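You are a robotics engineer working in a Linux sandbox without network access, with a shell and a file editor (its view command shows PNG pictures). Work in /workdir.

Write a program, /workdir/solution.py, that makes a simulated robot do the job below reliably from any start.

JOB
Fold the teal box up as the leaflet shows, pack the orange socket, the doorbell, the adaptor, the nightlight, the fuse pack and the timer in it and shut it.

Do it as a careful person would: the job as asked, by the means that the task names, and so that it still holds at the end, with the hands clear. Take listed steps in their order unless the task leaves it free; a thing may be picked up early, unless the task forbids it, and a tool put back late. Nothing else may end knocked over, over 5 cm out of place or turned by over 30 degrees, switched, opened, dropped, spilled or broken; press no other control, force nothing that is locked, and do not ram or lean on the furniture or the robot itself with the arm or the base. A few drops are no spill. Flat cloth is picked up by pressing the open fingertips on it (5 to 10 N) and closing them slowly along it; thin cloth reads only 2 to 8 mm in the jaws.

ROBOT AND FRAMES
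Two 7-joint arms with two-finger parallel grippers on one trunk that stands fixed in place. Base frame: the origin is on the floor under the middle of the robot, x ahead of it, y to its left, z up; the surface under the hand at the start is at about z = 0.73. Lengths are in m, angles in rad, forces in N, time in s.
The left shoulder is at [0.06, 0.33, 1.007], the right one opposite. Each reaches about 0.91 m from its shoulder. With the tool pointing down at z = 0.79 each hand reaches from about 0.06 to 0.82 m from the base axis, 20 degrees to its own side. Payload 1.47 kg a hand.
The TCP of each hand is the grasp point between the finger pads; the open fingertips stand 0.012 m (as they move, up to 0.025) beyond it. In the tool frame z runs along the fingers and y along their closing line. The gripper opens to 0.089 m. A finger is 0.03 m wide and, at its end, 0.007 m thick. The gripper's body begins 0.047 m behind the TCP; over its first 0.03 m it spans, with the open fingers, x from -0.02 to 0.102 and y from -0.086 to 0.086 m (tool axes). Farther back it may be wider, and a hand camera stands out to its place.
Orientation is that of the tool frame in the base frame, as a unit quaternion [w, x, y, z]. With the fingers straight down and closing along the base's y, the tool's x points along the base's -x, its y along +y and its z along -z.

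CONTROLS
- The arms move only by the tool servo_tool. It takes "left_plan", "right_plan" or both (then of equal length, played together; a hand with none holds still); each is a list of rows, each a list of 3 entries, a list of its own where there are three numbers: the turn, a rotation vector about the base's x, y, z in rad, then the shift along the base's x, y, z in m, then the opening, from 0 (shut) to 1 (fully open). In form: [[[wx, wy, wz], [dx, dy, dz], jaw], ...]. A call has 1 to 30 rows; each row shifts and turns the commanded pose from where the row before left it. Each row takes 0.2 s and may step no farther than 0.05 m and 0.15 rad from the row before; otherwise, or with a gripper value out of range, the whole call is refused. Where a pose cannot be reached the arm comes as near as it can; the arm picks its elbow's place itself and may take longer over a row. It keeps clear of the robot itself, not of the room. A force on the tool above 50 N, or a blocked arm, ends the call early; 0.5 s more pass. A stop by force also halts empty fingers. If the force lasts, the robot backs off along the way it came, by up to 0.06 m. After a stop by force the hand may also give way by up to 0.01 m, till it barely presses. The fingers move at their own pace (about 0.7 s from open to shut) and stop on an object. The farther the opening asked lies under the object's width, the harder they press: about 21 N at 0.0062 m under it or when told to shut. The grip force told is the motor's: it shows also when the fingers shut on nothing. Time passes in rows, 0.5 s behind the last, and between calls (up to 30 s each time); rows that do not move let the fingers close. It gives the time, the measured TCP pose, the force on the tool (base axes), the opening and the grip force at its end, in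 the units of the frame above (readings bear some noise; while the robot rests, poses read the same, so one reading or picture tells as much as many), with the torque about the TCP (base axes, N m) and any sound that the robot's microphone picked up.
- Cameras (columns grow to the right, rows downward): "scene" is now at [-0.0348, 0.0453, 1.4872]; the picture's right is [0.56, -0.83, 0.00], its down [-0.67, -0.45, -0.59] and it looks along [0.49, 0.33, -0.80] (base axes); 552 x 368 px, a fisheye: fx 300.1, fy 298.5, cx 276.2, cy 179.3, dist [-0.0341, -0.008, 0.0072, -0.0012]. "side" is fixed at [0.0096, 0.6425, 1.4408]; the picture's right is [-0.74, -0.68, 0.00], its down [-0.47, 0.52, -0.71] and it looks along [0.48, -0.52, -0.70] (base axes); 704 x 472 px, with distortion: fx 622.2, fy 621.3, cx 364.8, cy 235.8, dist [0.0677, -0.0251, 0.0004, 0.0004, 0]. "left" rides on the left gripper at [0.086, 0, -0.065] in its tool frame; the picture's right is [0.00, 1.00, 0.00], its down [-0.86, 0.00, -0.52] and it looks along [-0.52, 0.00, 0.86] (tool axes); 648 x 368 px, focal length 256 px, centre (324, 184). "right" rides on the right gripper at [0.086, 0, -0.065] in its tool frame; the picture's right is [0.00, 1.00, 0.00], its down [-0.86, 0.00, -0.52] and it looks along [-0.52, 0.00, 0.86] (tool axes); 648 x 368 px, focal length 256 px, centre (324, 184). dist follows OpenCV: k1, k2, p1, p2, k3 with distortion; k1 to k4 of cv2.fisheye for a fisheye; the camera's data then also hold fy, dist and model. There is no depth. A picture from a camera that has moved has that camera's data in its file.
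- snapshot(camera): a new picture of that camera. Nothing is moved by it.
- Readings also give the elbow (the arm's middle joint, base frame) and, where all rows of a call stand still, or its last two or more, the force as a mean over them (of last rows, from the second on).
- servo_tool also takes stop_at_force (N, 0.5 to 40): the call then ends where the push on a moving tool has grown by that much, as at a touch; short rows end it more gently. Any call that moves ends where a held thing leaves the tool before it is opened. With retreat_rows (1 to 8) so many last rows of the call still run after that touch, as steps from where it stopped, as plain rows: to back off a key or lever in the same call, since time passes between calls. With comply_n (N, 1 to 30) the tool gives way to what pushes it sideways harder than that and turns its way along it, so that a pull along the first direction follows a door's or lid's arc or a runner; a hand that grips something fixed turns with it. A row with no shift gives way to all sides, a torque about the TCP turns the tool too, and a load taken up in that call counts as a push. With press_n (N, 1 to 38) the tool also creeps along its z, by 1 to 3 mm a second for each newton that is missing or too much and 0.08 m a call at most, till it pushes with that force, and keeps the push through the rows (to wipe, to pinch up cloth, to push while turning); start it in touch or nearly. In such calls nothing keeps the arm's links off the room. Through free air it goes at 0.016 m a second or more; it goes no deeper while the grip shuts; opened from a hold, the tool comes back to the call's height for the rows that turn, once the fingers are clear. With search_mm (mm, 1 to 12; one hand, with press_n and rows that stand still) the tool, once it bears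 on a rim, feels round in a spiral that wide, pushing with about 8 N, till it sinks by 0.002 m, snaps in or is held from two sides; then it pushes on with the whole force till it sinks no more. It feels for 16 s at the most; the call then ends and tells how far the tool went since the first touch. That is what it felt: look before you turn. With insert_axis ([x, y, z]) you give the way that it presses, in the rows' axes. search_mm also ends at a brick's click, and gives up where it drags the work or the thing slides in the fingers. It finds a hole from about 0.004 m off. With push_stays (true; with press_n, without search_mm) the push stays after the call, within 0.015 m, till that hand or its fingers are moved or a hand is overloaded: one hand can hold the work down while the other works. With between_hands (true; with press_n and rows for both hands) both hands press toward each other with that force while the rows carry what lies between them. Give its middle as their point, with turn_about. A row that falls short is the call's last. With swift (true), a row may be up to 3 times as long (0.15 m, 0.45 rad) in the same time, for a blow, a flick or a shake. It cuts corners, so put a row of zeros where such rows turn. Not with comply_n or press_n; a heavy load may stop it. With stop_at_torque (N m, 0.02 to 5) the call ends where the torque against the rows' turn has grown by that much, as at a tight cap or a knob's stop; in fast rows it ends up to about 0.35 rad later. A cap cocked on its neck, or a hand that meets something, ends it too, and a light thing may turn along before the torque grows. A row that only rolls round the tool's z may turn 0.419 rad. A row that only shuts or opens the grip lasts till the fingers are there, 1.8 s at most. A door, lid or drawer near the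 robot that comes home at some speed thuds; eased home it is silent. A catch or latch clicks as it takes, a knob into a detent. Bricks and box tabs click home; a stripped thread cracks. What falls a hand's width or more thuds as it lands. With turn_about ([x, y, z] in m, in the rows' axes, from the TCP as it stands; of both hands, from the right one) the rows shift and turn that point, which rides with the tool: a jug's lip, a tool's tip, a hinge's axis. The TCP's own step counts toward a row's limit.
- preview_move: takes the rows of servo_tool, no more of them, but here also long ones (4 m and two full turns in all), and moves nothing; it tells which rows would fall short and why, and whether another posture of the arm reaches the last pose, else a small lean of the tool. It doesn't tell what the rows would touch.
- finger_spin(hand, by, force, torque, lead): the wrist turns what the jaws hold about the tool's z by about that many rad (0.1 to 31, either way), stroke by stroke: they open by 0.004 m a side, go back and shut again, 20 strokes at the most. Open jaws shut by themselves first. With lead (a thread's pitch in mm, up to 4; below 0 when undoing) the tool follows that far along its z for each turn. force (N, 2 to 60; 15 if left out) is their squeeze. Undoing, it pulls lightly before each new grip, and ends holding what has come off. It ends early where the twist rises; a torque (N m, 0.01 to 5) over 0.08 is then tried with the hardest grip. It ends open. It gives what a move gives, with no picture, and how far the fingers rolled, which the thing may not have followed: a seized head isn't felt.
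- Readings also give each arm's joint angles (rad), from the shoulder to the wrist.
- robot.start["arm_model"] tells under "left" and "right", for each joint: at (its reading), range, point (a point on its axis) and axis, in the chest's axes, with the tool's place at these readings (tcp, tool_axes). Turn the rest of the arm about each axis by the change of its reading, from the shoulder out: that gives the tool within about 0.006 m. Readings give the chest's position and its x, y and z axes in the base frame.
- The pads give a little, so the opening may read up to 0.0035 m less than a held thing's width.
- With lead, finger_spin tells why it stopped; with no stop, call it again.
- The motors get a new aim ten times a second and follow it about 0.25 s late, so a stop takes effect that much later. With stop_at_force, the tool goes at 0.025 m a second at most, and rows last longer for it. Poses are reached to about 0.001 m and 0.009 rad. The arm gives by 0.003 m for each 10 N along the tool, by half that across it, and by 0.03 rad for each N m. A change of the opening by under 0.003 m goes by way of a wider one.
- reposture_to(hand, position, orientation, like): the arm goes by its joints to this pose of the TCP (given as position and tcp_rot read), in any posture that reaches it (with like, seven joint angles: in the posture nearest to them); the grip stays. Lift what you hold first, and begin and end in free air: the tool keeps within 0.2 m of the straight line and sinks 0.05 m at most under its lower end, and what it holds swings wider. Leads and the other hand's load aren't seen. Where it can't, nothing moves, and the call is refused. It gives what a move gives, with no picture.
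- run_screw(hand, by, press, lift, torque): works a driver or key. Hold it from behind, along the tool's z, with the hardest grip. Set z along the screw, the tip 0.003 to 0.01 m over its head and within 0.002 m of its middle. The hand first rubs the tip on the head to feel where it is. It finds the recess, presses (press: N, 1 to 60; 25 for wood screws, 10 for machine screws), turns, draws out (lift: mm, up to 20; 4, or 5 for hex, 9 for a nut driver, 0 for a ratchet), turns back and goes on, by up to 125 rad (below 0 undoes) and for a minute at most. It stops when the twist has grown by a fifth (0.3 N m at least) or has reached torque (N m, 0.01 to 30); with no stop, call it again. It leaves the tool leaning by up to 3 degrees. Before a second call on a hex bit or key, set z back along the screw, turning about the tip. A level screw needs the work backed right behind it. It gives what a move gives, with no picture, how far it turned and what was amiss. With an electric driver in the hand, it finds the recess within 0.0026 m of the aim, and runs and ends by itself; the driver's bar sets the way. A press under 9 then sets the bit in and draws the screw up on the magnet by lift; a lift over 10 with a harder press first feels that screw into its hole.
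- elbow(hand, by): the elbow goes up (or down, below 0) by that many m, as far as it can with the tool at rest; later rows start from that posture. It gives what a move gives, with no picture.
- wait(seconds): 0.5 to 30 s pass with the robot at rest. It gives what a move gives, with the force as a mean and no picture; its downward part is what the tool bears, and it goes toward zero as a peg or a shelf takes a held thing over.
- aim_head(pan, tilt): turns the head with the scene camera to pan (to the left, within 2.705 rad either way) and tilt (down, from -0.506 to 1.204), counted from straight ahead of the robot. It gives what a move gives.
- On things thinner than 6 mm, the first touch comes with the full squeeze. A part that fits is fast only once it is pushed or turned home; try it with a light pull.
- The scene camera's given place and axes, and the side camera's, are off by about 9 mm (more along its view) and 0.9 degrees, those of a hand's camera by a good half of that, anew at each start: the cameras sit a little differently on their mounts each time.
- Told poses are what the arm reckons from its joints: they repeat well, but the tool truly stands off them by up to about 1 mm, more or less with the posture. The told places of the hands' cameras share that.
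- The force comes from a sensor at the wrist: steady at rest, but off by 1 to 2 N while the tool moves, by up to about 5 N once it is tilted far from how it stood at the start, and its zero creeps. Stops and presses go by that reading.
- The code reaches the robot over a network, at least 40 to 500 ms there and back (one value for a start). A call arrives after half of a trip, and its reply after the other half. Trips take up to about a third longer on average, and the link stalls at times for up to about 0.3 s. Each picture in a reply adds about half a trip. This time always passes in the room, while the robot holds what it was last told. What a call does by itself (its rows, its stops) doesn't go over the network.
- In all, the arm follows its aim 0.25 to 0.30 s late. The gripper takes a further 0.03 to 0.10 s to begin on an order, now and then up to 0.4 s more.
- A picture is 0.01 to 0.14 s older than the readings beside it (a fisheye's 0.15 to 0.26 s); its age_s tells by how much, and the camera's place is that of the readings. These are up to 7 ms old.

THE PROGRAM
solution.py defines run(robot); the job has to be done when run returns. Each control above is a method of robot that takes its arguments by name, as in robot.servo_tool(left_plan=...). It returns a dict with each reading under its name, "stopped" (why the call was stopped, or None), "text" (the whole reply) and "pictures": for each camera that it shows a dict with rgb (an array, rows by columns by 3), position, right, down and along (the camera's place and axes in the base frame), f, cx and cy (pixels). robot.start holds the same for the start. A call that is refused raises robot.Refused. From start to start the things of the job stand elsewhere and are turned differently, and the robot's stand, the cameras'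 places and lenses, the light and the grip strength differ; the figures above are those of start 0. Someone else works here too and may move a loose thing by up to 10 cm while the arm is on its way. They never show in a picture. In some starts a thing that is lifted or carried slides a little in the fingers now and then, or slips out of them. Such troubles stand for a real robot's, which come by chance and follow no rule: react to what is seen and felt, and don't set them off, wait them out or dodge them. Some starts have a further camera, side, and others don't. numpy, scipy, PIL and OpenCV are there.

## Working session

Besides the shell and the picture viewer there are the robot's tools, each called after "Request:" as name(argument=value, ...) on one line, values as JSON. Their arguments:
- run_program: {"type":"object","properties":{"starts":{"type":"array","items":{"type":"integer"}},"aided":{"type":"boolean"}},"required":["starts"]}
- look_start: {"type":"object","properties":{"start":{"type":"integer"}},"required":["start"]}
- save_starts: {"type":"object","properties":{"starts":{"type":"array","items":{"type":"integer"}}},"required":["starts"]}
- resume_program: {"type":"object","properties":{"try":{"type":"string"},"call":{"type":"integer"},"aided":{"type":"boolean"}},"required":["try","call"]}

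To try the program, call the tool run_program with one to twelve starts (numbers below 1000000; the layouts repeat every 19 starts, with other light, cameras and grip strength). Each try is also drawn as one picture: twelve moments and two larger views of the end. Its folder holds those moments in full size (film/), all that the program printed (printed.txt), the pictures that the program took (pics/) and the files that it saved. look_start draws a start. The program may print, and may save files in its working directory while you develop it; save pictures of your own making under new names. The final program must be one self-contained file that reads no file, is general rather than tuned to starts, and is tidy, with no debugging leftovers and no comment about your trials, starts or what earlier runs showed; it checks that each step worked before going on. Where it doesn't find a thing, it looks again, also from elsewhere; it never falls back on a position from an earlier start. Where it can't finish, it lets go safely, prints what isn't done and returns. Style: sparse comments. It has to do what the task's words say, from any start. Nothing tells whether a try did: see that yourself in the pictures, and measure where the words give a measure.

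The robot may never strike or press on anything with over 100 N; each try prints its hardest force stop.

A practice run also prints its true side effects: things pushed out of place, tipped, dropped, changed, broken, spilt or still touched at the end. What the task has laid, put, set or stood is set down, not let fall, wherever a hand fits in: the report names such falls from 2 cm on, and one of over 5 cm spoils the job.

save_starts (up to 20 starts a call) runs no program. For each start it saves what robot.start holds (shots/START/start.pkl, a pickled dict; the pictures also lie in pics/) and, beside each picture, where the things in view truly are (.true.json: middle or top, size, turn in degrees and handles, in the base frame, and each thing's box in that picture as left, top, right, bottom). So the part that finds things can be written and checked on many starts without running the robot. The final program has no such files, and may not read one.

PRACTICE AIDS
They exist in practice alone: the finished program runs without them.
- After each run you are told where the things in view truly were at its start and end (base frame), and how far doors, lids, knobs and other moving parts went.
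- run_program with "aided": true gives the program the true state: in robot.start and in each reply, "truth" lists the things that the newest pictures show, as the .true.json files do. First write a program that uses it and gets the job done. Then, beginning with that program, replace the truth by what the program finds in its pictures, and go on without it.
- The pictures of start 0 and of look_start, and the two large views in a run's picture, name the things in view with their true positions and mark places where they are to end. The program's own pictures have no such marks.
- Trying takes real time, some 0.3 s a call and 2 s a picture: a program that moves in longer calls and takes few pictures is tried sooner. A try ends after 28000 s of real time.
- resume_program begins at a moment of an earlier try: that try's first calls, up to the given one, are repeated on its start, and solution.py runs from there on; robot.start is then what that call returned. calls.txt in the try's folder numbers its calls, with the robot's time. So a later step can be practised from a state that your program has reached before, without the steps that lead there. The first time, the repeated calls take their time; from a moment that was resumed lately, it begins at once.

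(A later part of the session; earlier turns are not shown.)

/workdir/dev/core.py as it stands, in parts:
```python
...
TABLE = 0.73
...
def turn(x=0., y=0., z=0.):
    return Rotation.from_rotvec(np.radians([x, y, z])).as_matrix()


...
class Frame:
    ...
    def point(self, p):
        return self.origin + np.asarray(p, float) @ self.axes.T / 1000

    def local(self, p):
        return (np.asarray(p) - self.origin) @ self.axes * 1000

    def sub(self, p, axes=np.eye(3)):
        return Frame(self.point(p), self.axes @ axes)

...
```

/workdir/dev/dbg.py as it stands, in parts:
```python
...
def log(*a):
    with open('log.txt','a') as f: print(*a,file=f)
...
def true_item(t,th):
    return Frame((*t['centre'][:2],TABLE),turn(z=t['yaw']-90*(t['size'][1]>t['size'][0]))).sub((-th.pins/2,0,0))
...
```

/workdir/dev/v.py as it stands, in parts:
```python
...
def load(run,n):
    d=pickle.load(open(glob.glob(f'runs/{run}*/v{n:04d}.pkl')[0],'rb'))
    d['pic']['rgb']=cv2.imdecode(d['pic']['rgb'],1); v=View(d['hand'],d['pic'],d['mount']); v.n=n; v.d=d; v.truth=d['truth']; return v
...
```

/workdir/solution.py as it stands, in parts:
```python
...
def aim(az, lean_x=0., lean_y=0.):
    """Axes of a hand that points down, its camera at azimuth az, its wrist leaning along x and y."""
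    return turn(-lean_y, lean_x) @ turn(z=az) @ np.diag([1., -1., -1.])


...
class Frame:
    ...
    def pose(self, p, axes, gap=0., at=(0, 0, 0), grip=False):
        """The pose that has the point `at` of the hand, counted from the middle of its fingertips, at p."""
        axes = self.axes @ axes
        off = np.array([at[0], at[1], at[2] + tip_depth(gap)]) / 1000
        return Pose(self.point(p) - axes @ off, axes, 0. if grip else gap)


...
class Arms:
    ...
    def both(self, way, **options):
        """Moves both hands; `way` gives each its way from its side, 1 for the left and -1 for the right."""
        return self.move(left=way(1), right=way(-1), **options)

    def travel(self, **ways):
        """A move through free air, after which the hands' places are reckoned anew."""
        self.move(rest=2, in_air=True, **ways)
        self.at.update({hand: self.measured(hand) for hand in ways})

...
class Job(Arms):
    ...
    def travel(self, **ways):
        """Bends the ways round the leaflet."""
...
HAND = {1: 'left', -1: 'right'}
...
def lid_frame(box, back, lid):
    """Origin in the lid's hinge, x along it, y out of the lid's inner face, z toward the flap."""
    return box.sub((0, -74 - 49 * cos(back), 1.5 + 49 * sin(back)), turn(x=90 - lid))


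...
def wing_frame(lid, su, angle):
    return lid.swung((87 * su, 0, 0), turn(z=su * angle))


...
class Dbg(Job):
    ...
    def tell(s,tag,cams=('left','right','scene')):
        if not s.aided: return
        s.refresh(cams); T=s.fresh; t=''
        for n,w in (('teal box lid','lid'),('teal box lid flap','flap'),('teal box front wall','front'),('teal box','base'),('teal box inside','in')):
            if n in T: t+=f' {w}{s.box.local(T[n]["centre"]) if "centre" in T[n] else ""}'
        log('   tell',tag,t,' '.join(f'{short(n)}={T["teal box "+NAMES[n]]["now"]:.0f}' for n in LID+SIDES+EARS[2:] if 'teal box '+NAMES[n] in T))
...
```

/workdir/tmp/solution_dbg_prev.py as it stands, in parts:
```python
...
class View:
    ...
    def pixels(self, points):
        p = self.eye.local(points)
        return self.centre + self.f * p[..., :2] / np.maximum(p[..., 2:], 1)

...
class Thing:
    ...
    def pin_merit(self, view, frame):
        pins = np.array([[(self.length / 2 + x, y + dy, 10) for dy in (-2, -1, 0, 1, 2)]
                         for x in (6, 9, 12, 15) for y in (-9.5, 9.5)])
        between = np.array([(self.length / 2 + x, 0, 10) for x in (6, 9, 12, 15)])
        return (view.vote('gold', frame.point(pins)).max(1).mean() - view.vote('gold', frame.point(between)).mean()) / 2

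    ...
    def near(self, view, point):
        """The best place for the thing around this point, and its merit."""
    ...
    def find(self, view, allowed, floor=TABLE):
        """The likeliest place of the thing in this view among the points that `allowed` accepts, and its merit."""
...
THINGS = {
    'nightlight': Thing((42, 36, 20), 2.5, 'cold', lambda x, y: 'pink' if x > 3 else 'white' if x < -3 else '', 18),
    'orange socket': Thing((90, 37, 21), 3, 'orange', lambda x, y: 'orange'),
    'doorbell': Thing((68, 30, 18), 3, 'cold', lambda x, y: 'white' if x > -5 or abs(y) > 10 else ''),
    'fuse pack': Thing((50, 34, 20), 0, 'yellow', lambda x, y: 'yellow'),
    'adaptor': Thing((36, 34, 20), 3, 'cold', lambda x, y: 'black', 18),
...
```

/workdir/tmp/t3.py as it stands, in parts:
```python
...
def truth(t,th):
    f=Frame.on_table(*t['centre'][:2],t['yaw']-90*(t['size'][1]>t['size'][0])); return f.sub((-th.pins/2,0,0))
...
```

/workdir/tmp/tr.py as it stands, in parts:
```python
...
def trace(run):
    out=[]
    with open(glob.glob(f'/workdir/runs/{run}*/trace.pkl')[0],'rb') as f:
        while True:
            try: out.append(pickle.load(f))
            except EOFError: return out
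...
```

View /workdir/tmp/a.png

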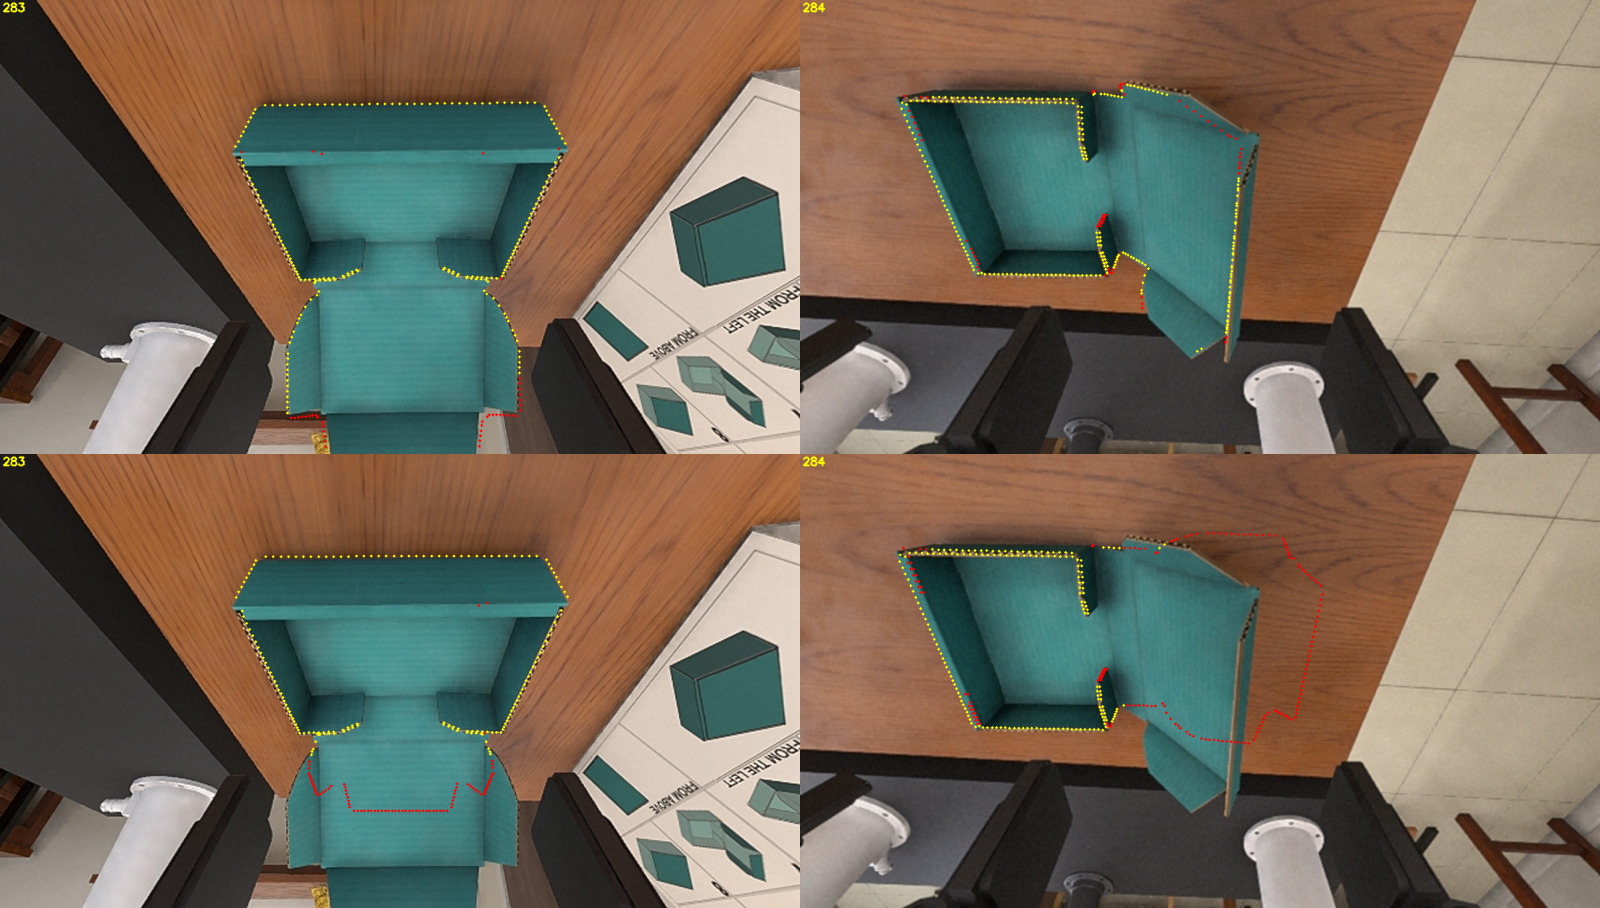

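```bash
cd /workdir && python3 dev/v.py 050_start68:393,403,405,411 c=2 w=760; python3 - <<'E'
import pickle,glob
for d in sorted(glob.glob('runs/050_start*')+glob.glob('runs/043_start*')):
    try: f=open(d+'/trace.pkl','rb')
    except: continue
    out=[]; prev=None
    while True:
        try: n,k,kw,r=pickle.load(f)
        except EOFError: break
        if r.get('stopped') and 'held thing' in r['stopped']:
            h='left' if '(left' in r['stopped'] else 'right'
            plan=kw.get(h+'_plan')
            if plan and max(p[2] for p in plan)<0.01: out.append((n,h,round(prev[h+'_finger_gap']*1000),round(r[h+'_finger_gap']*1000)))
        if 'thud' in r['text']: out.append((n,'thud'))
        prev=r
    print(d,out)
E
```

```text
runs/050_start57 []
runs/050_start58 [(264, 'left', 26, 0)]
runs/050_start59 []
runs/050_start60 [(404, 'left', 44, 0)]
runs/050_start64 []
runs/050_start66 []
runs/050_start68 [(387, 'left', 34, 0)]
runs/050_start69 []
runs/050_start70 []
runs/050_start72 []
runs/050_start73 []
runs/050_start75 []
```

View /workdir/tmp/a.png

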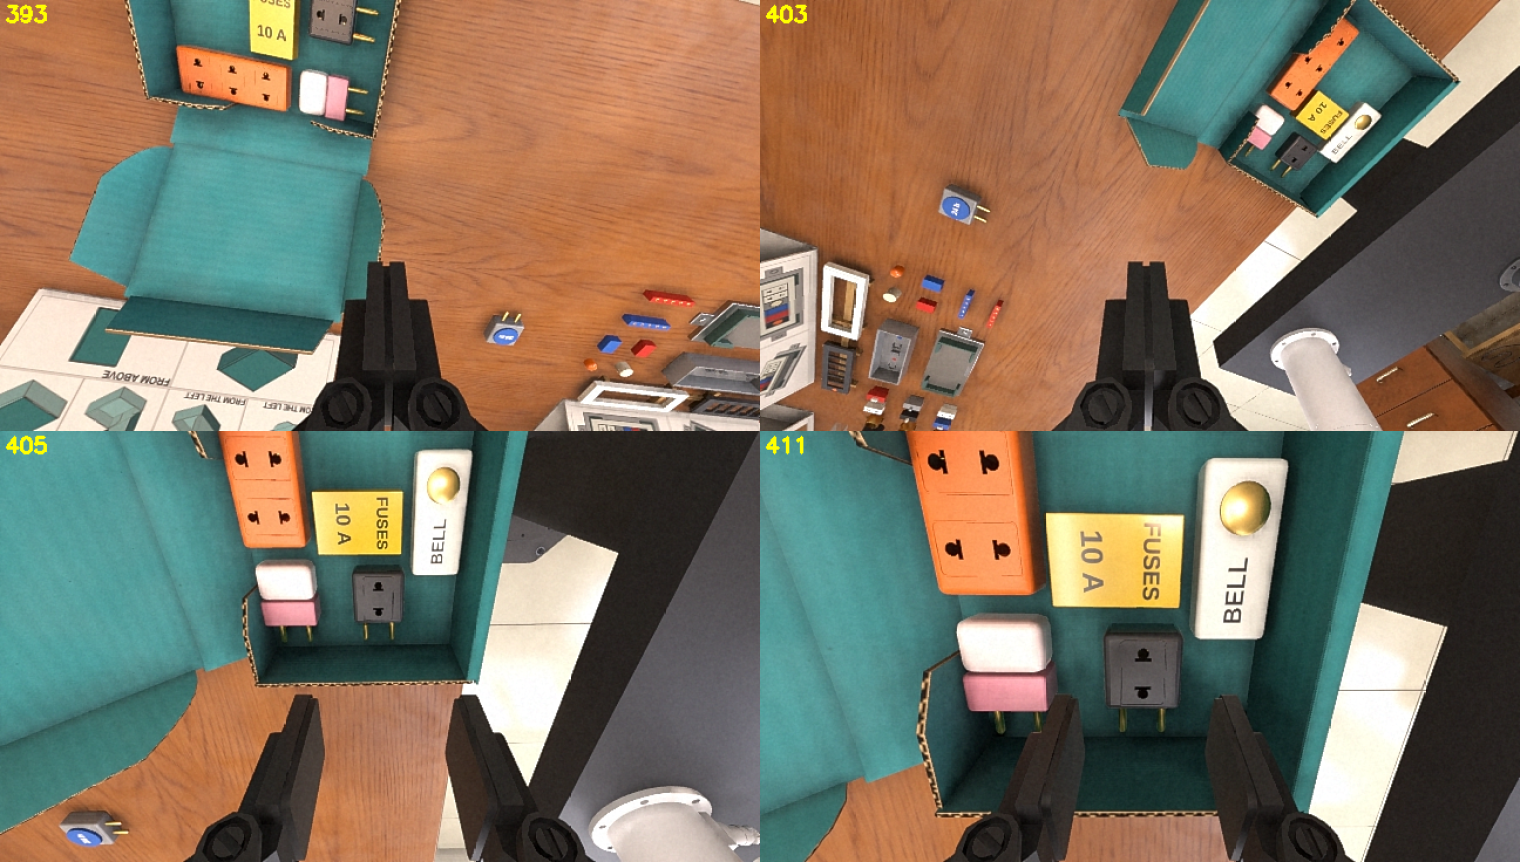

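```bash
cd /workdir && grep -A14 '^\[258 ' runs/050_start58/log.txt | cut -c1-200 | sed 's/ J\[[^]]*\]//g'; echo; grep -B8 -A14 '^\[40[45] ' runs/050_start60/log.txt | cut -c1-200 | sed 's/ J\[[^]]*\]//g' | head -40; cat runs/050_start60/printed.txt
```

```text
(no output)
```

```bash
cd /workdir && awk '/^\[25[6-9] /,/^\[27[2-5] /' runs/050_start58/log.txt | head -18| cut -c1-200 | sed 's/ J\[[^]]*\]//g'; echo; awk '/^\[39[6-9] /,/^\[41[4-9] /' runs/050_start60/log.txt | cut -c1-200 | sed 's/ J\[[^]]*\]//g' | head -24; sed -n '262,266p' runs/050_start58/calls.txt | cut -c1-200; grep -h ' off \[' runs/050_start*/log.txt | sed 's/.*s \([a-z ]*off [^]]*\]\) z\([0-9.]*\) \([-0-9]*\).*/\1 \2 \3/' | sort | uniq | awk '{printf "%s | ", $0} NR%5==0 {print ""}'
```

```text
[396 802] pack:947 |l [250.7  19.6 149.5] e[ 0.7 -0.4 -0.5] F[ 0.5  0.4 -0.8] g88.9
[397 805] take:816 |l [ 334.3 -201.2  150.6] e[-0.1 -0.7  0. ] F[ 0.6  0.3 -0.5] g56.2
   spot timer True [579.8 335.9] 135 err [ 1.3 -0.5] -0
[399 807] take:816 |l [ 335.2 -199.8   70.2] e[-0.1  0.5 -0.4] F[ 0.7  0.2 -0.8] g56.2
   spot timer True [580.3 335.5] 135 err [ 0.7 -0.6] -0
[401 808] take:829 |l [ 334.9 -201.5   55.7] e[-0.  -0.7  0.1] F[ 0.3  0.3 -0.3] g56.2
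[402 810] take:830 |l [ 334.8 -200.9   30.5] e[-0.1 -0.1 -0.1] F[ 0.9  0.3 -0.6] g56.2
[403 811] take:831 |l [ 334.7 -201.    32.6] e[-0.2 -0.2  0.2] F[ 0.9  0.2 -0.6] g44.1
[406 819] pack:935 |l [ 58.8   8.1 100.3] e[-0.2 -1.9 -0.1] F[ 0.9  0.5 -0.7] g0.0
[411 830] search:723 |l [299.6 -69.1 220.2] e[0.7 1.5 0.2] F[ 0.8  0.3 -0.7] g0.0 || left hand out of reach, approached as far as the arm can: row 1
   spot timer True MOVED 22 [562.8 322.9] 147 err [ 1.6 -1.1] -0
[416 837] take:816 |l [ 322.4 -184.4  150.3] e[ 0.2 -1.1 -0.3] F[ 0.8  0.1 -0.8] g56.2 || left hand out of reach, approached as far as the arm can: row 1
262 688.4 s snapshot
263 690.4 s servo_tool
264 691.6 s servo_tool
265 693.5 s servo_tool
266 695.2 s servo_tool
adaptor off [ 0.  -0.8] 0.743 -1 | adaptor off [ 0. -0.] 0.743 0 | adaptor off [ 1.  -0.8] 0.743 -1 | adaptor off [ 1. -0.] 0.743 0 | adaptor off [-1. -0.] 0.743 0 | 
adaptor off [-2. -2.] 0.743 0 | adaptor off [1.  0.2] 0.743 -1 | doorbell off [ 1.  -0.5] 0.743 0 | doorbell off [ 1.  -2.5] 0.743 -1 | doorbell off [ 1.  -3.5] 0.743 0 | 
doorbell off [-0.   0.5] 0.743 0 | doorbell off [-0.   3.5] 0.743 0 | doorbell off [-0.  -2.5] 0.743 -1 | doorbell off [-1.   0.5] 0.743 0 | doorbell off [-1.  -2.5] 0.743 0 | 
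doorbell off [-2.   2.5] 0.743 0 | doorbell off [1.  0.5] 0.743 0 | fuse pack off [ 0.  -0.5] 0.743 0 | fuse pack off [ 0.  -1.5] 0.743 0 | fuse pack off [ 0.  -2.5] 0.743 0 | 
fuse pack off [ 1.  -0.5] 0.743 0 | fuse pack off [-1.   0.5] 0.743 0 | fuse pack off [-1.  -0.5] 0.743 -1 | fuse pack off [-1.  -0.5] 0.743 0 | fuse pack off [-2.   0.5] 0.743 0 | 
fuse pack off [0.  0.5] 0.743 0 | fuse pack off [1.  0.5] 0.743 -1 | fuse pack off [2.  0.5] 0.743 -1 | nightlight off [ 1.  -1.8] 0.743 -1 | nightlight off [-1.   0.2] 0.743 -1 | 
nightlight off [-1. -2.] 0.743 0 | nightlight off [-1. -3.] 0.743 0 | nightlight off [-2. -2.] 0.743 0 | nightlight off [-2. -3.] 0.743 0 | nightlight off [-3.   0.2] 0.743 -1 | 
nightlight off [-3. -1.] 0.743 0 | nightlight off [-3. -2.] 0.743 0 | nightlight off [0.  0.2] 0.743 -1 | nightlight off [3. 8.] 0.743 0 | orange socket off [ 0.  -0.5] 0.743 0 | 
orange socket off [ 0.  -1.5] 0.743 0 | orange socket off [ 0.  -3.5] 0.743 -3 | orange socket off [ 1.  -1.5] 0.743 0 | orange socket off [ 1.  -2.5] 0.743 -1 | orange socket off [ 1.  -3.5] 0.743 -2 | 
orange socket off [ 2.  -1.5] 0.743 -1 | orange socket off [ 2.  -2.5] 0.743 -1 | orange socket off [-1.  -0.5] 0.743 0 | orange socket off [-1.  -1.5] 0.743 -1 | timer off [ 1. -1.] 0.743 0 | 
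timer off [ 4.  -1.2] 0.743 -1 | timer off [ 4. -1.] 0.743 0 | timer off [-0.  -0.2] 0.743 -1 | timer off [-1.  -1.2] 0.743 -1 | timer off [-1.  0.] 0.743 0 | 
timer off [-1. -2.] 0.743 0 | timer off [-2.   2.2] 0.743 1 | timer off [-2.  0.] 0.743 0 | timer off [-2. -1.] 0.743 0 | timer off [1. 1.] 0.743 0 | 
```

```bash
cd /workdir && awk '/^== 11/,0' runs/050_start58/log.txt | head -26| cut -c1-200 | sed 's/ J\[[^]]*\]//g'; python3 dev/v.py 050_start58:261,272 c=2 w=700
```

```text
== 11 pack the things call 247 t 661
[248 665] pack_all:951 |r [-269.6   20.6  212. ] e[ 0.4  0.6 -0. ] F[ 0.6 -0.3 -0.3] g88.8
[249 668] take:816 |l [ 290.  -235.   151.4] e[ 1.   0.4 -0.5] F[0.2 0.2 0. ] g47.5
   spot nightlight True [616.9 288.4] -116 err [0.2 1.1] 0
[251 670] take:816 |l [ 290.3 -237.2   71.8] e[-0.7 -0.5 -0.1] F[0.1 0.  0.3] g47.5
   spot nightlight True [617.  288.4] -116 err [0.1 1.3] 0
[253 672] take:829 |l [ 291.6 -236.7   57.3] e[0.6 0.  0.4] F[ 0.3 -0.1 -0.2] g47.5
[254 674] take:830 |l [ 291.4 -235.8   31.8] e[ 0.4  0.9 -0.1] F[ 0.2  0.  -0.2] g47.5
[255 676] take:831 |l [ 291.5 -235.9   33.1] e[ 0.5  0.8 -0.1] F[ 0.3 -0.1  0. ] g36.0
[260 687] pack:935 |l [ 41.  -21.9 101.4] e[0.  1.1 0.2] F[ 0.5  0.1 -0.2] g36.0 || left hand out of reach, approached as far as the arm can: row 1
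   fit 262 [378.5  -0.2] 89.7 sup((261), 351) 0s  err [ 0.8 -0.5] -0.3 
[263 690] set_down:843 |l [ 40.6 -22.7  62.2] e[-0.4  0.3 -0. ] F[ 0.  -0.2  0.5] g25.7
[265 694] set_down:844 |l [ 40.4 -22.3  47.2] e[0. 0. 0.] F[ 0.4 -0.2  0.5] g0.0 || touch
[266 695] set_down:847 |l [ 40.4 -22.3  47.1] e[ 0.   0.  -0.1] F[ 0.5 -0.4  0.4] g39.9
[267 696] set_down:848 |l [ 41.5 -22.5  74.9] e[ 1.  -0.1 -0.3] F[ 0.3 -0.2  0.1] g39.9
[268 699] push_home:921 |l [44.6 13.4 39.1] e[-0.9 -0.5  2.8] F[1.2 1.1 8.1] g0.0
[269 701] push_home:922 |l [ 44.6 -20.6  39. ] e[-0.9 -0.5  2.7] F[0.3 1.9 7.7] g0.0
[270 703] push_home:923 |l [ 46.  -15.4  62.1] e[ 0.5 -0.3 -0.2] F[0.2 0.  0. ] g0.0
[271 705] pack:946 |l [ 45.8 -15.7 149.8] e[ 0.3 -0.6 -0.2] F[-0.1 -0.   0. ] g88.8
   fit 273 [378.3  -0.2] 89.6 sup((301), 350) 0s nightlight off [3. 8.] z0.743 0  err [1.8 0.7] -0.4 
[274 708] pack:947 |l [249.9  20.5 149.7] e[-0.1  0.5 -0.3] F[0.3 0.1 0.2] g88.8
[275 711] take:816 |l [365.7 -19.7 151.1] e[ 0.4 -0.4 -0.6] F[-0.2 -0.2  0. ] g48.8
   spot orange socket True [400.6 365.6] 90 err [-0.4 -0.6] 0
[277 713] take:816 |l [365.8 -19.5  71.9] e[-0.1  0.4  0.2] F[ 0.  -0.1  0.4] g48.8
   spot orange socket True [400.9 366.2] 90 err [ 0.2 -0.9] 0
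[279 715] take:829 |l [366.2 -20.8  56.5] e[-0.3 -0.6 -0.2] F[0.3 0.3 0.1] g48.8
```

View /workdir/tmp/a.png

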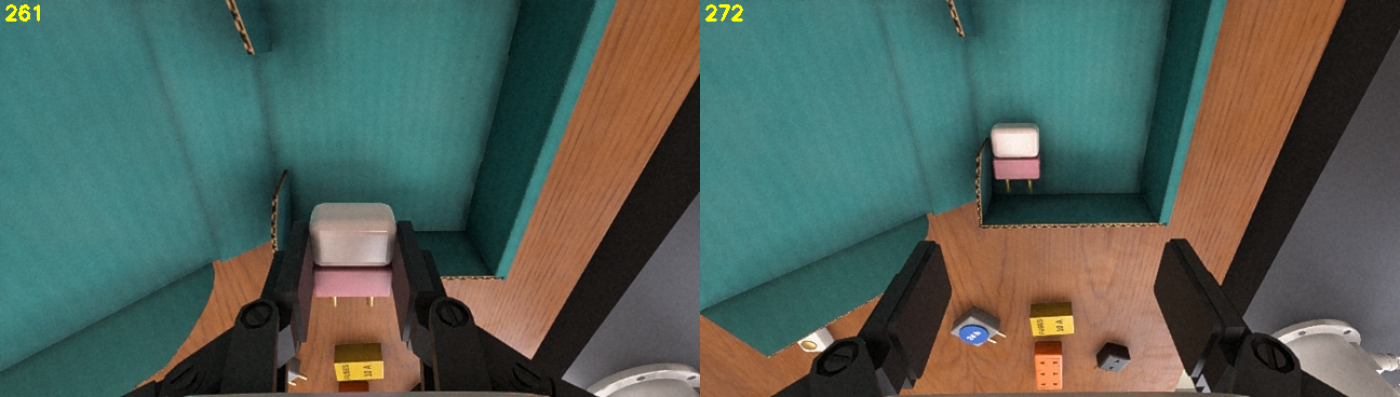

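```bash
cd /workdir && for r in 57 59 60 64 72 73; do echo "-- $r"; grep -B4 -m1 'MOVED [5-9][0-9]\|MOVED 1[0-9][0-9]' runs/050_start$r/log.txt | cut -c1-75; done; cat dev/v.py; cat tmp/t8.py | head -30
```

```text
-- 57
[299 710] pack:947 |l [249.4  20.4 149.8] e[-0.6  0.4 -0.2] F[-0.7  0.4  0.
[301 714] take:816 |l [411.   19.9 151.5] e[-0.4 -0.  -0.2] F[-0.6  0.1  0.
   spot orange socket True [311.8 411.6] 45 err [ 1.  -0.1] -0
[303 716] take:816 |l [413.2  18.1  72.2] e[ 0.2 -0.   0.5] F[-0.5  0.3  0.
   spot orange socket True MOVED 62 [373.6 418.1] 50 err [ 0.5 -0.4] -0
-- 59
   spot adaptor True [723.4 127.6] -70 err [0.9 0.2] -0
[46 79] take:816 |l [235.4 324.6  72.7] e[ 0.4 -0.3  0.5] F[-0.3 -0.2 -0.1]
   spot adaptor False 
[49 84] search:723 |l [-41.3 493.3 219.4] e[ 0.1  0.9 -0.6] F[-0.3 -0.  -0.
   spot adaptor True MOVED 88 [683.8 206.3] -70 err [ 1.1 -0.5] -0
-- 60
[85 137] set_down:848 |l [390.  372.1  55.9] e[ 0.1 -0.3 -0.1] F[ 0.   0.  
[86 141] take:816 |l [199.8 110.9 147.1] e[-0.3 -0.  -0.4] F[-0.3  0.5  0.1
   spot timer True [639.3 -33.5] 173 err [ 0.7 -0.5] -0
[88 142] take:816 |l [215.8 104.6  68.8] e[ 0.6 -0.4 -0.4] F[-0.3  0.4  0.2
   spot timer True MOVED 79 [629.2  44.9] 172 err [ 0.8 -0. ] -0
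-- 64
[308 722] pack:947 |l [249.8  20.9 150. ] e[-0.2  0.9  0. ] F[ 0.3 -0.2  0.
[310 727] take:816 |l [ 321.5 -117.3  152.5] e[0.1 0.8 0.3] F[0.3 0.1 0.1] 
   spot fuse pack True [498.9 320. ] -100 err [1.8 1.2] -0
[313 730] take:816 |l [ 321.1 -117.2   72.3] e[0.2 0.9 0.1] F[ 0.3 -0.2  0.
   spot fuse pack True MOVED 95 [494.7 415.3] 79 err [2.5 1.2] 0
-- 72
== 1 clear a space call 23 t 48
[24 60] take:816 |l [ 26.6 293.6 153.1] e[-0.5  0.3  0.9] F[-0.1 -0.4  0.2]
   spot fuse pack True [416.6 243.3] 116 err [-0.5  0.7] 0
[26 63] take:816 |l [ 27.2 293.3  71.6] e[-0.   0.3 -0.6] F[-0.  -0.4  0.1]
   spot fuse pack True MOVED 85 [496.5 270.7] 117 err [-0.9  1. ] -0
-- 73
   spot nightlight False 
[307 678] search:723 |l [298.5 -91.8 220.2] e[-0.9 -0.6  0.2] F[-0.4  0.4  
   spot nightlight False 
[309 681] search:723 |l [ 99.6 -91.  250.1] e[ 0.2 -0.1  0.1] F[-0.4  0.3  
   spot nightlight True MOVED 86 [323.7 280.5] -93 err [ 2.6 -0.7] 0
import sys,pickle,json,glob,os
os.chdir('/workdir')
STATE=''
exec(''.join(open(f'dev/{n}.py').read() for n in 'core see things table work items fold main dbg'.split()))
def load(run,n):
    d=pickle.load(open(glob.glob(f'runs/{run}*/v{n:04d}.pkl')[0],'rb'))
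    d['pic']['rgb']=cv2.imdecode(d['pic']['rgb'],1); v=View(d['hand'],d['pic'],d['mount']); v.n=n; v.d=d; v.truth=d['truth']; return v
def numbers(run): return sorted(int(f[-8:-4]) for f in glob.glob(f'runs/{run}*/v*.pkl'))
def montage(ims,cols,width=None):
    if width: ims=[cv2.resize(i,(width,int(width*i.shape[0]/i.shape[1])),interpolation=cv2.INTER_AREA) for i in ims]
    ims=ims+[ims[0]*0]*(-len(ims)%cols)
    cv2.imwrite('tmp/a.png',np.vstack([np.hstack(ims[k:k+cols]) for k in range(0,len(ims),cols)])[...,::-1].clip(0,255).astype('u1'))
def label(im,t): 
    im=np.ascontiguousarray(im); cv2.putText(im,str(t),(4,18),0,.6,(255,255,0),2); return im
if __name__=='__main__':
    o=dict(a.split('=') for a in sys.argv[1:] if '=' in a); ims=[]
    for a in sys.argv[1:]:
        if '=' not in a:
            run,ns=a.split(':'); ims+=[label(load(run,int(n)).d['pic']['rgb'],n) for n in ns.split(',')]
    montage(ims,int(o.get('c',2)),int(o.get('w',648)))
exec(open('dev/v.py').read().split("if __name__")[0])
from multiprocessing import Pool
def one(job):
    kind,s,h=job; out=[]
    if kind=='s':
        st=pickle.load(open(f'shots/{s}/start.pkl','rb')); v=View(h,st['pictures'][h],np.zeros(6))
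        T={t['name']:t for f in glob.glob(f'shots/{s}/pics/*.true.json') for t in json.load(open(f))['things']}
    else:
        v=load(s,h); T=v.truth
    for name,th in THINGS.items():
        if name not in T: continue
        g=true_item(T[name],th)
        if T[name]['centre'][2]>.75: continue
        ring=g.point(np.vstack([th.shell,th.contour(g.local(v.eye.origin),7)])); uv=v.pixels(ring)
        dist=np.linalg.norm(g.origin-v.eye.origin)
        if (uv<6).any() or (uv>(642,362)).any() or dist>.55: continue
        hp=Frame(v.told.origin,v.told.axes)
        dark=sample(v.clear,uv).mean()
        if name!='adaptor' and dark<.97: continue
        if name=='adaptor' and uv[:,1].max()>205: continue
        m,f=th.find(v,lambda p:np.linalg.norm(p-g.origin,axis=-1)<.04)
        m2=th.find(v,lambda p:(np.linalg.norm(p-g.origin,axis=-1)>.09)&(p[...,0]>.2)&(p[...,0]<.78)&(p[...,1]<.5)&(p[...,1]>-.15))[0] if kind=='s' else 0
        per=360 if th.pins else 180
        out.append((name,kind,s,h,m,m2,dist,*(g.local(f.origin)[:2] if f else (99,99)),(f.yaw-g.yaw+per/2)%per-per/2 if f else 99))
    return out
jobs=[('s',s,h) for s in range(39) for h in HANDS]+[('r',r,n) for r in sys.argv[1:] for n in numbers(r)[6:36]]
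R=sum(Pool(2).map(one,jobs),[])
pickle.dump(R,open('tmp/R.pkl','wb'))
for name in THINGS:
    r=[x for x in R if x[0]==name]; m=np.array([x[4] for x in r])
```

```bash
cd /workdir && cat tmp/t16.py; for r in 73 66 75 69 70; do echo "-- $r"; python3 tmp/t16.py 050_start$r | head -5 | cut -c1-200; grep -B3 -A3 -m1 'False' runs/050_start$r/log.txt | cut -c1-90; done
```

```text
import glob,re,pickle,sys,numpy as np
for d in sorted(glob.glob(f'/workdir/runs/{sys.argv[1]}_start*')):
    tags=[(int(m[1]),m[2]) for m in re.finditer(r'^\[(\d+) \d+\] (\w+)',open(d+'/log.txt').read(),re.M)]
    last={}; out=[]
    for f in sorted(glob.glob(d+'/v*.pkl')):
        n=int(f[-8:-4]); T=pickle.load(open(f,'rb'))['truth']
        for k,t in T.items():
            if k.startswith('teal box '): continue
            p=np.array(t['centre'][:2])
            if k in last and np.linalg.norm(p-last[k][1])>0.008:
                between={g for c,g in tags if last[k][0]<c<=n}
                if not between&{'set_down','slide_blank','turn_box','pack'}: out.append(f'{k[:5]}:{1000*np.linalg.norm(p-last[k][1]):.0f}@{last[k][0]}-{n}{sorted(between)}')
            if k not in last or np.any(p!=last[k][1]): last[k]=(n,p)
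    print(d[-2:],*out)
-- 73
[302 672] take:816 |l [365.1  50.1 153.3] e[0.5 1.4 1.4] F[-0.5  0.  -0.1] g48.0 J[  6 -41
   spot nightlight True [307.4 365.1] -90 err [ 1.9 -1.6] 0
[304 674] take:816 |l [365.3  51.4  71.7] e[ 0.6  0.1 -0.2] F[-0.4  0.2 -0.2] g48.0 J[  7 
   spot nightlight False 
[307 678] search:723 |l [298.5 -91.8 220.2] e[-0.9 -0.6  0.2] F[-0.4  0.4  0. ] g0.0 J[  2
   spot nightlight False 
[309 681] search:723 |l [ 99.6 -91.  250.1] e[ 0.2 -0.1  0.1] F[-0.4  0.3  0. ] g0.0 J[  4
-- 66
[32 69] take:816 |l [ 67.2 235.6 149.8] e[-0.8 -0.   0.4] F[ 0.1  0.3 -0.2] g62.0 J[ 24  -
   spot fuse pack True [469.1 205.2] 2 err [-0.   0.8] -0
[34 72] take:816 |l [ 67.6 235.7  68.7] e[ 0.1  0.3 -0.7] F[-0.3 -0.2 -0.2] g62.0 J[ 24   
   spot fuse pack False 
[36 76] search:723 |l [ 56.9 331.1 220.6] e[ 0.1 -0.4  0.6] F[-0.  -0.1 -0.2] g0.0 J[  22 
   spot fuse pack True [469.1 205.7] 2 err [-0.1  0.3] -0
[38 79] take:816 |l [ 68.3 235.9 149.6] e[0.7 0.  0.2] F[ 0.3  0.3 -0.2] g62.0 J[ 23  -1  
-- 75
[34 60] take:816 |l [101.2 253.9 148.5] e[-0.3  0.2 -0.9] F[-0.3 -0.6  0.4] g62.0 J[  2  1
   spot fuse pack True [553.1 177.3] 26 err [-0.2 -0.2] -0
[36 62] take:816 |l [101.  254.8  69.8] e[0.1 0.3 0.4] F[-0.2 -0.   0.2] g62.0 J[  3  23  
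   spot fuse pack False 
[39 67] search:723 |l [-10.4 368.6 219.3] e[ 0.7 -0.5 -0.7] F[ 0.  -0.3 -0.1] g0.0 J[  -4 
   spot fuse pack True [552.4 176.9] 26 err [ 0.6 -0.2] -0
[41 70] take:816 |l [100.4 253.3 149.6] e[ 0.3 -0.8  0.2] F[-0.3 -0.1  0.3] g62.0 J[  4  1
-- 69
-- 70
```

```bash
cd /workdir && python3 dev/v.py 050_start66:35 050_start75:37 c=2 w=640; cat > tmp/t17.py <<'E'
exec(open('dev/v.py').read().split("if __na"+"me__")[0])
import re
from multiprocessing import Pool
def one(a):
    run,n,names=a; v=load(run,n); out=[]
    for name in names:
        th=THINGS[name]; T=v.truth[name]; g=true_item(T,th); g.origin[2]=TABLE+.003
        m,f=th.near(v,g.origin+(.003,-.003,0)); per=360 if th.pins else 180
        pm=[round(th.pin_merit(v,g.sub((0,0,0),turn(z=a))),2) for a in (0,90,180,270)] if th.pins else None
        out.append((name,run,n,m,*(g.local(f.origin)[:2] if f else (99,99)),(f.yaw-g.yaw+per/2)%per-per/2 if f else 99,pm))
    return out
jobs=[]
for d in sorted(glob.glob('runs/050_start*')):
    L=open(d+'/log.txt').read()
    for m in re.finditer(r'pack:946.*\n   fit (\d+) .*s ([a-z ]+) off',L):
        jobs.append((d[5:],int(m[1])-1,[m[2]]))
R=sum(Pool(2).map(one,jobs),[])
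for name in THINGS:
    r=[x for x in R if x[0]==name]
    print(name,' '.join(f'{x[3]:.2f}' for x in r)); print('   ',' '.join(f'({x[4]:.0f},{x[5]:.0f},{x[6]:.0f})' for x in r))
    if THINGS[name].pins: print('   ',' '.join(str([float(p) for p in x[7]]) for x in r[:6]))
E
python3 tmp/t17.py
```

```text
nightlight 0.99 0.98 0.93 0.98 0.99 0.99 0.96 0.97 0.96 0.98 0.98 0.95
    (1,-0,-0) (1,-0,-1) (0,0,-1) (2,0,-0) (-0,0,-0) (-1,-0,0) (0,2,-1) (0,-0,-1) (2,2,0) (-0,1,0) (-0,1,0) (1,0,-0)
    [1.0, 0.0, 0.0, 0.07000000029802322] [0.05000000074505806, 0.0, 0.0, 0.0] [0.0, 0.0, 0.0, 0.009999999776482582] [0.0, 0.0, 0.0, 0.0] [1.0, 0.0, 0.0, -0.10000000149011612] [0.7900000214576721, 0.0, 0.0, 0.029999999329447746]
orange socket 0.90 0.89 0.93 0.95 0.89 0.90 0.95 0.95 0.94 0.82 0.76 0.89
    (-0,1,-1) (1,-0,-1) (1,1,-0) (2,1,-2) (1,1,-1) (1,1,-1) (-1,-1,-1) (1,-1,-1) (-2,-2,-0) (4,1,-1) (-3,-2,-0) (0,-0,-0)
doorbell 0.87 0.94 0.94 0.74 1.00 1.00 0.96 0.94 1.00 1.00 0.97 1.00
    (0,2,0) (-1,2,-0) (1,2,1) (-1,2,-0) (1,2,-0) (1,1,-0) (-0,1,-0) (-0,2,-0) (-1,-2,0) (1,-0,0) (2,0,0) (-1,1,-0)
fuse pack 1.00 0.95 1.00 1.00 1.00 1.00 1.00 1.00 1.00 1.00 1.00 1.00
    (-1,-0,-1) (1,1,0) (-0,0,-0) (0,1,-0) (1,-1,0) (0,-1,-0) (-0,1,0) (2,0,-0) (-2,0,0) (1,1,-0) (-1,-2,0) (1,0,-0)
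adaptor 0.89 0.98 0.93 0.84 0.96 0.77 0.97 0.93 0.73 0.98 0.97
    (-1,0,3) (0,-2,-0) (-0,-0,-2) (1,2,1) (-0,-1,-1) (-1,3,0) (2,-2,0) (0,1,-0) (-1,3,0) (-0,1,0) (1,-1,0)
    [1.0, 0.0, 0.0, 0.0] [1.0, 0.0, 0.0, 0.0] [1.0, 0.0, 0.0, 0.0] [0.8600000143051147, 0.0, 0.0, 0.0] [1.0, 0.0, 0.0, 0.0] [1.0, 0.0, 0.0, 0.0]
timer 0.86 0.94 0.97 0.93 0.99 0.89 0.93 0.89 0.89 0.96 0.87
    (1,1,0) (-1,1,0) (1,0,-0) (-0,0,-0) (1,1,0) (2,1,-0) (0,0,-1) (-1,-1,-1) (1,-0,1) (0,-0,0) (-0,1,-1)
    [1.0, 0.0, 0.0, 0.0] [1.0, 0.0, 0.0, 0.0] [0.949999988079071, 0.0, 0.0, 0.0] [0.9700000286102295, 0.0, 0.0, 0.0] [0.8899999856948853, 0.0, 0.0, 0.0] [1.0, 0.0, 0.0, 0.0]
```

View /workdir/tmp/a.png

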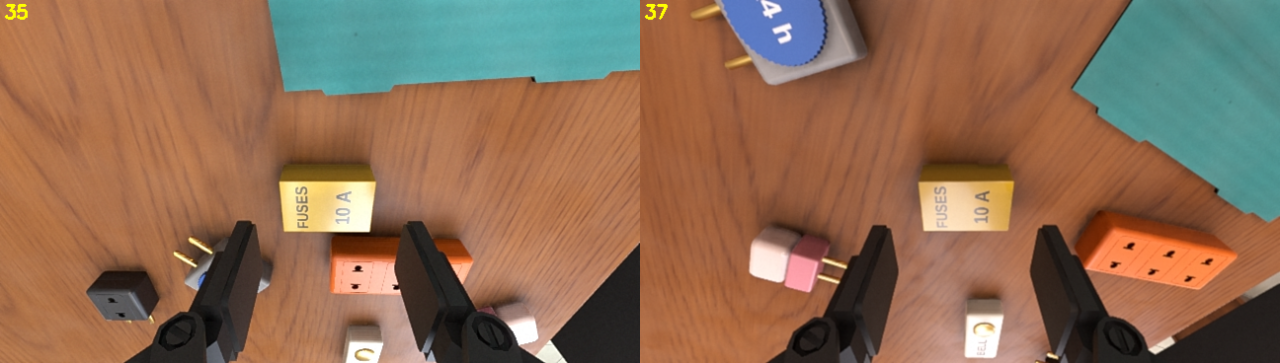

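```bash
cd /workdir && cat > tmp/t18.py <<'E'
exec(open('dev/v.py').read().split("if __na"+"me__")[0])
for run,n in (('050_start66',35),('050_start75',37)):
    v=load(run,n); th=THINGS['fuse pack']; g=true_item(v.truth['fuse pack'],th)
    uv=v.pixels(g.point(th.patches['yellow'][::7])).round().astype(int)
    print(v.rgb[uv[:,1],uv[:,0]].round().astype(int).tolist(), th.near(v,g.origin)[0], th.find(v,lambda p:np.linalg.norm(p-g.origin,axis=-1)<.1)[0])
for run,n,name in (('050_start68',405,'adaptor'),('050_start68',411,'adaptor'),('050_start68',405,'nightlight'),('050_start68',393,'adaptor'),('050_start58',272,'nightlight')):
    v=load(run,n); th=THINGS[name]; g=true_item(v.truth[name],th); g.origin[2]+=.003
    if name=='adaptor' and n==393: g=true_item(load(run,405).truth[name],th); g.origin[2]+=.003
    pts=np.array([(th.length/2+10,y,10) for y in range(-13,1,1)])
    uv=v.pixels(g.point(pts)).round().astype(int)
    print(n,name,v.rgb[uv[:,1],uv[:,0]].round().astype(int).tolist())
E
python3 tmp/t18.py
```

```text
[[255, 230, 145], [230, 205, 142], [240, 206, 124], [247, 212, 127], [255, 226, 162], [255, 250, 207], [254, 254, 224], [254, 254, 232], [255, 254, 240]] 0.6410640621185303 0.6369065141677857
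[[255, 226, 187], [208, 189, 175], [240, 215, 187], [253, 224, 189], [252, 221, 183], [250, 218, 174], [246, 207, 155], [230, 183, 110], [220, 171, 86]] 0.35339785158634185 0.42183566570281983
405 adaptor [[41, 73, 70], [45, 74, 68], [72, 72, 42], [134, 121, 78], [138, 124, 81], [74, 72, 43], [38, 51, 37], [27, 52, 50], [30, 54, 53], [31, 56, 55], [32, 56, 55], [30, 54, 52], [31, 55, 54], [32, 57, 55]]
411 adaptor [[23, 47, 45], [27, 43, 35], [58, 59, 32], [72, 69, 38], [54, 57, 27], [45, 58, 43], [23, 43, 40], [21, 42, 39], [18, 38, 36], [17, 37, 36], [19, 38, 38], [20, 40, 39], [21, 38, 37], [19, 37, 37]]
405 nightlight [[18, 31, 31], [20, 32, 33], [24, 32, 21], [48, 49, 27], [88, 83, 50], [106, 102, 66], [62, 65, 34], [21, 35, 25], [16, 29, 25], [18, 30, 30], [21, 33, 34], [22, 37, 37], [25, 42, 39], [28, 46, 45]]
393 adaptor [[63, 81, 63], [109, 109, 66], [243, 217, 135], [208, 174, 102], [151, 126, 76], [81, 78, 52], [51, 69, 59], [44, 72, 69], [41, 72, 71], [39, 71, 70], [41, 72, 72], [40, 72, 71], [44, 75, 72], [44, 74, 72]]
272 nightlight [[28, 33, 22], [56, 54, 30], [92, 87, 53], [87, 84, 52], [48, 51, 30], [24, 32, 22], [20, 32, 28], [18, 33, 33], [20, 34, 33], [20, 34, 34], [21, 36, 35], [24, 38, 37], [24, 39, 38], [23, 40, 39]]
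```

```bash
cd /workdir && cat > tmp/x1.py <<'E'
def lower_lid(job):
    def fork(su, lid_angle, wing=WING, off=0, wider=0, up=0):
        lid = lid_frame(box, min(89, back + (lid_angle - first) * 0.8), lid_angle)
        axes = aim(90 - su * np.interp(lid_angle, [51, 110], [125, 120]), 18 * su,
                   np.interp(lid_angle, [51, 110, 160], [-23, 0, 8]))
        gap = np.interp(lid_angle, [51, 65, 80, 125, 145, 162], [39, 32, 30, 31, 38, 40]) + wider
        station = np.interp(lid_angle, [first, 80, 110, 130], STATIONS)
        p = wing_frame(lid, su, wing).point((su * (87 + np.interp(lid_angle, [145, 162], [24, 14])), -1.5, station))
        return box.pose(box.local(p) + (su * off, 0, up), axes, gap, at=(-16, -su * gap / 2, 0))
    box, back = job.box.sub((0,DV,0)), 44
    first = 51
    job.travel(**{hand: [fork(s, first, 55, 40, 12, 110), fork(s, first, 55, 40, 12)] for s, hand in HAND.items()})
    job.both(lambda s: [fork(s, first, wing, 0, 12) for wing in np.linspace(55, WING, 8)], step=8, rest=2)
    stages = first, 80, 110, 130, 145
    for start, end in zip(stages, stages[1:]):
        job.both(lambda s: [fork(s, angle, wider=np.interp(angle, [51, 65], [12, 0]))
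                            for angle in np.linspace(start, end, 8)[1:]]); job.tell(f'e{end}',('left','right'))
    return True
STEPS=STEPS[:12]+(('lower',lower_lid),)
E
dev/mk from=050_start58:12 peek=1 until=13 && echo 'WING=92;DV=3;STATIONS=[100,100,100,100]' >> solution.py && cat tmp/x1.py >> solution.py
```

```text
runs/050_start58 call 387
```

Request:
resume_program(try="050_start58", call=387, aided=true)

```text
start 58: the program ran to its end; ended at 933 s after 15 calls; force stops 0; side effects: pk box right dust is still touched; pk box left dust is still touched; picture: runs/053_start58/film.png
truly, at the start (base frame, m): teal box middle [0.466, -0.062, 0.731], turned -180.0 degrees; orange socket middle [0.256, 0.146, 0.74], turned 95.0 degrees; teal box inside top [0.466, -0.063, 0.733], turned -180.0 degrees; doorbell middle [0.585, 0.171, 0.74], turned -174.0 degrees; adaptor middle [0.315, 0.355, 0.74], turned 157.0 degrees; nightlight middle [0.612, 0.281, 0.74], turned -26.0 degrees; fuse pack middle [0.395, 0.261, 0.74], turned -86.0 degrees; timer middle [0.385, 0.185, 0.74], turned -177.0 degrees; teal box front wall middle [0.466, 0.037, 0.731], turned to -0.0 degrees (shut 90.0, open 0.0); teal box wall top middle [0.466, 0.065, 0.731], turned to -0.0 degrees (shut 90.0, open 0.0); teal box inner wall middle [0.466, 0.092, 0.731], turned to -0.0 degrees (shut 90.0, open 0.0); teal box right front ear middle [0.35, 0.038, 0.731], turned to -0.0 degrees (shut 90.0, open 0.0); teal box left front ear middle [0.582, 0.039, 0.731], turned to -0.0 degrees (shut 90.0, open 0.0); teal box right side middle [0.35, -0.062, 0.731], turned to 0.0 degrees (shut 90.0, open 0.0); teal box left side middle [0.582, -0.061, 0.731], turned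 to 0.0 degrees (shut 90.0, open 0.0); teal box back wall middle [0.467, -0.16, 0.731], turned to -0.0 degrees (shut 90.0, open 0.0)
truly, at the end (base frame, m): teal box middle [0.371, -0.001, 0.731], turned -91.0 degrees; orange socket middle [0.421, -0.037, 0.743], turned 89.0 degrees; teal box inside top [0.373, -0.001, 0.733], turned -91.0 degrees; doorbell middle [0.331, -0.005, 0.743], turned -91.0 degrees; adaptor middle [0.367, -0.056, 0.743], turned 179.0 degrees; nightlight middle [0.415, 0.051, 0.743], turned 179.0 degrees; fuse pack middle [0.371, -0.004, 0.743], turned 89.0 degrees; timer middle [0.363, 0.048, 0.743], turned -1.0 degrees; teal box right lid wing middle [0.375, -0.089, 0.807], turned to 86.5 degrees (shut 90.0, open 0.0); teal box left lid wing middle [0.376, 0.086, 0.807], turned to 88.0 degrees (shut 90.0, open 0.0); teal box right side middle [0.37, -0.093, 0.756], turned to 88.8 degrees (shut 90.0, open 0.0); teal box left side middle [0.372, 0.09, 0.756], turned to 89.9 degrees (shut 90.0, open 0.0); teal box lid middle [0.389, -0.001, 0.821], turned to 53.9 degrees (shut 90.0, open 0.0); teal box left back ear middle [0.44, 0.062, 0.756], turned to 94.9 degrees (shut 90.0, open 0.0); teal box right back ear middle [0.441, -0.066, 0.757], turned to 90.3 degrees (shut 90.0, open 0.0); teal box lid flap middle [0.315, -0.001, 0.852], turned to 60.6 degrees (shut 90.0, open 0.0)
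truly, parts that move: teal box front wall turns from 90 (shut) to 0 (open) degrees: -0 at the start, -0 to 89.5 on the way, 89.5 at the end; teal box wall top turns from 90 (shut) to 0 (open) degrees: -0 at the start, -0 to 81.3 on the way, 81.3 at the end; teal box inner wall turns from 90 (shut) to 0 (open) degrees: -0 at the start, -0 to 97.8 on the way, 97.8 at the end; teal box right front ear turns from 90 (shut) to 0 (open) degrees: -0 at the start, -0 to -0 on the way, -0 at the end; teal box left front ear turns from 90 (shut) to 0 (open) degrees: -0 at the start, -0 to -0 on the way, -0 at the end; teal box right side turns from 90 (shut) to 0 (open) degrees: 0 at the start, 0 to 88.8 on the way, 88.8 at the end; teal box left side turns from 90 (shut) to 0 (open) degrees: 0 at the start, 0 to 89.9 on the way, 89.9 at the end; teal box back wall turns from 90 (shut) to 0 (open) degrees: -0 at the start, -0 to 68.8 on the way, 68.8 at the end
```

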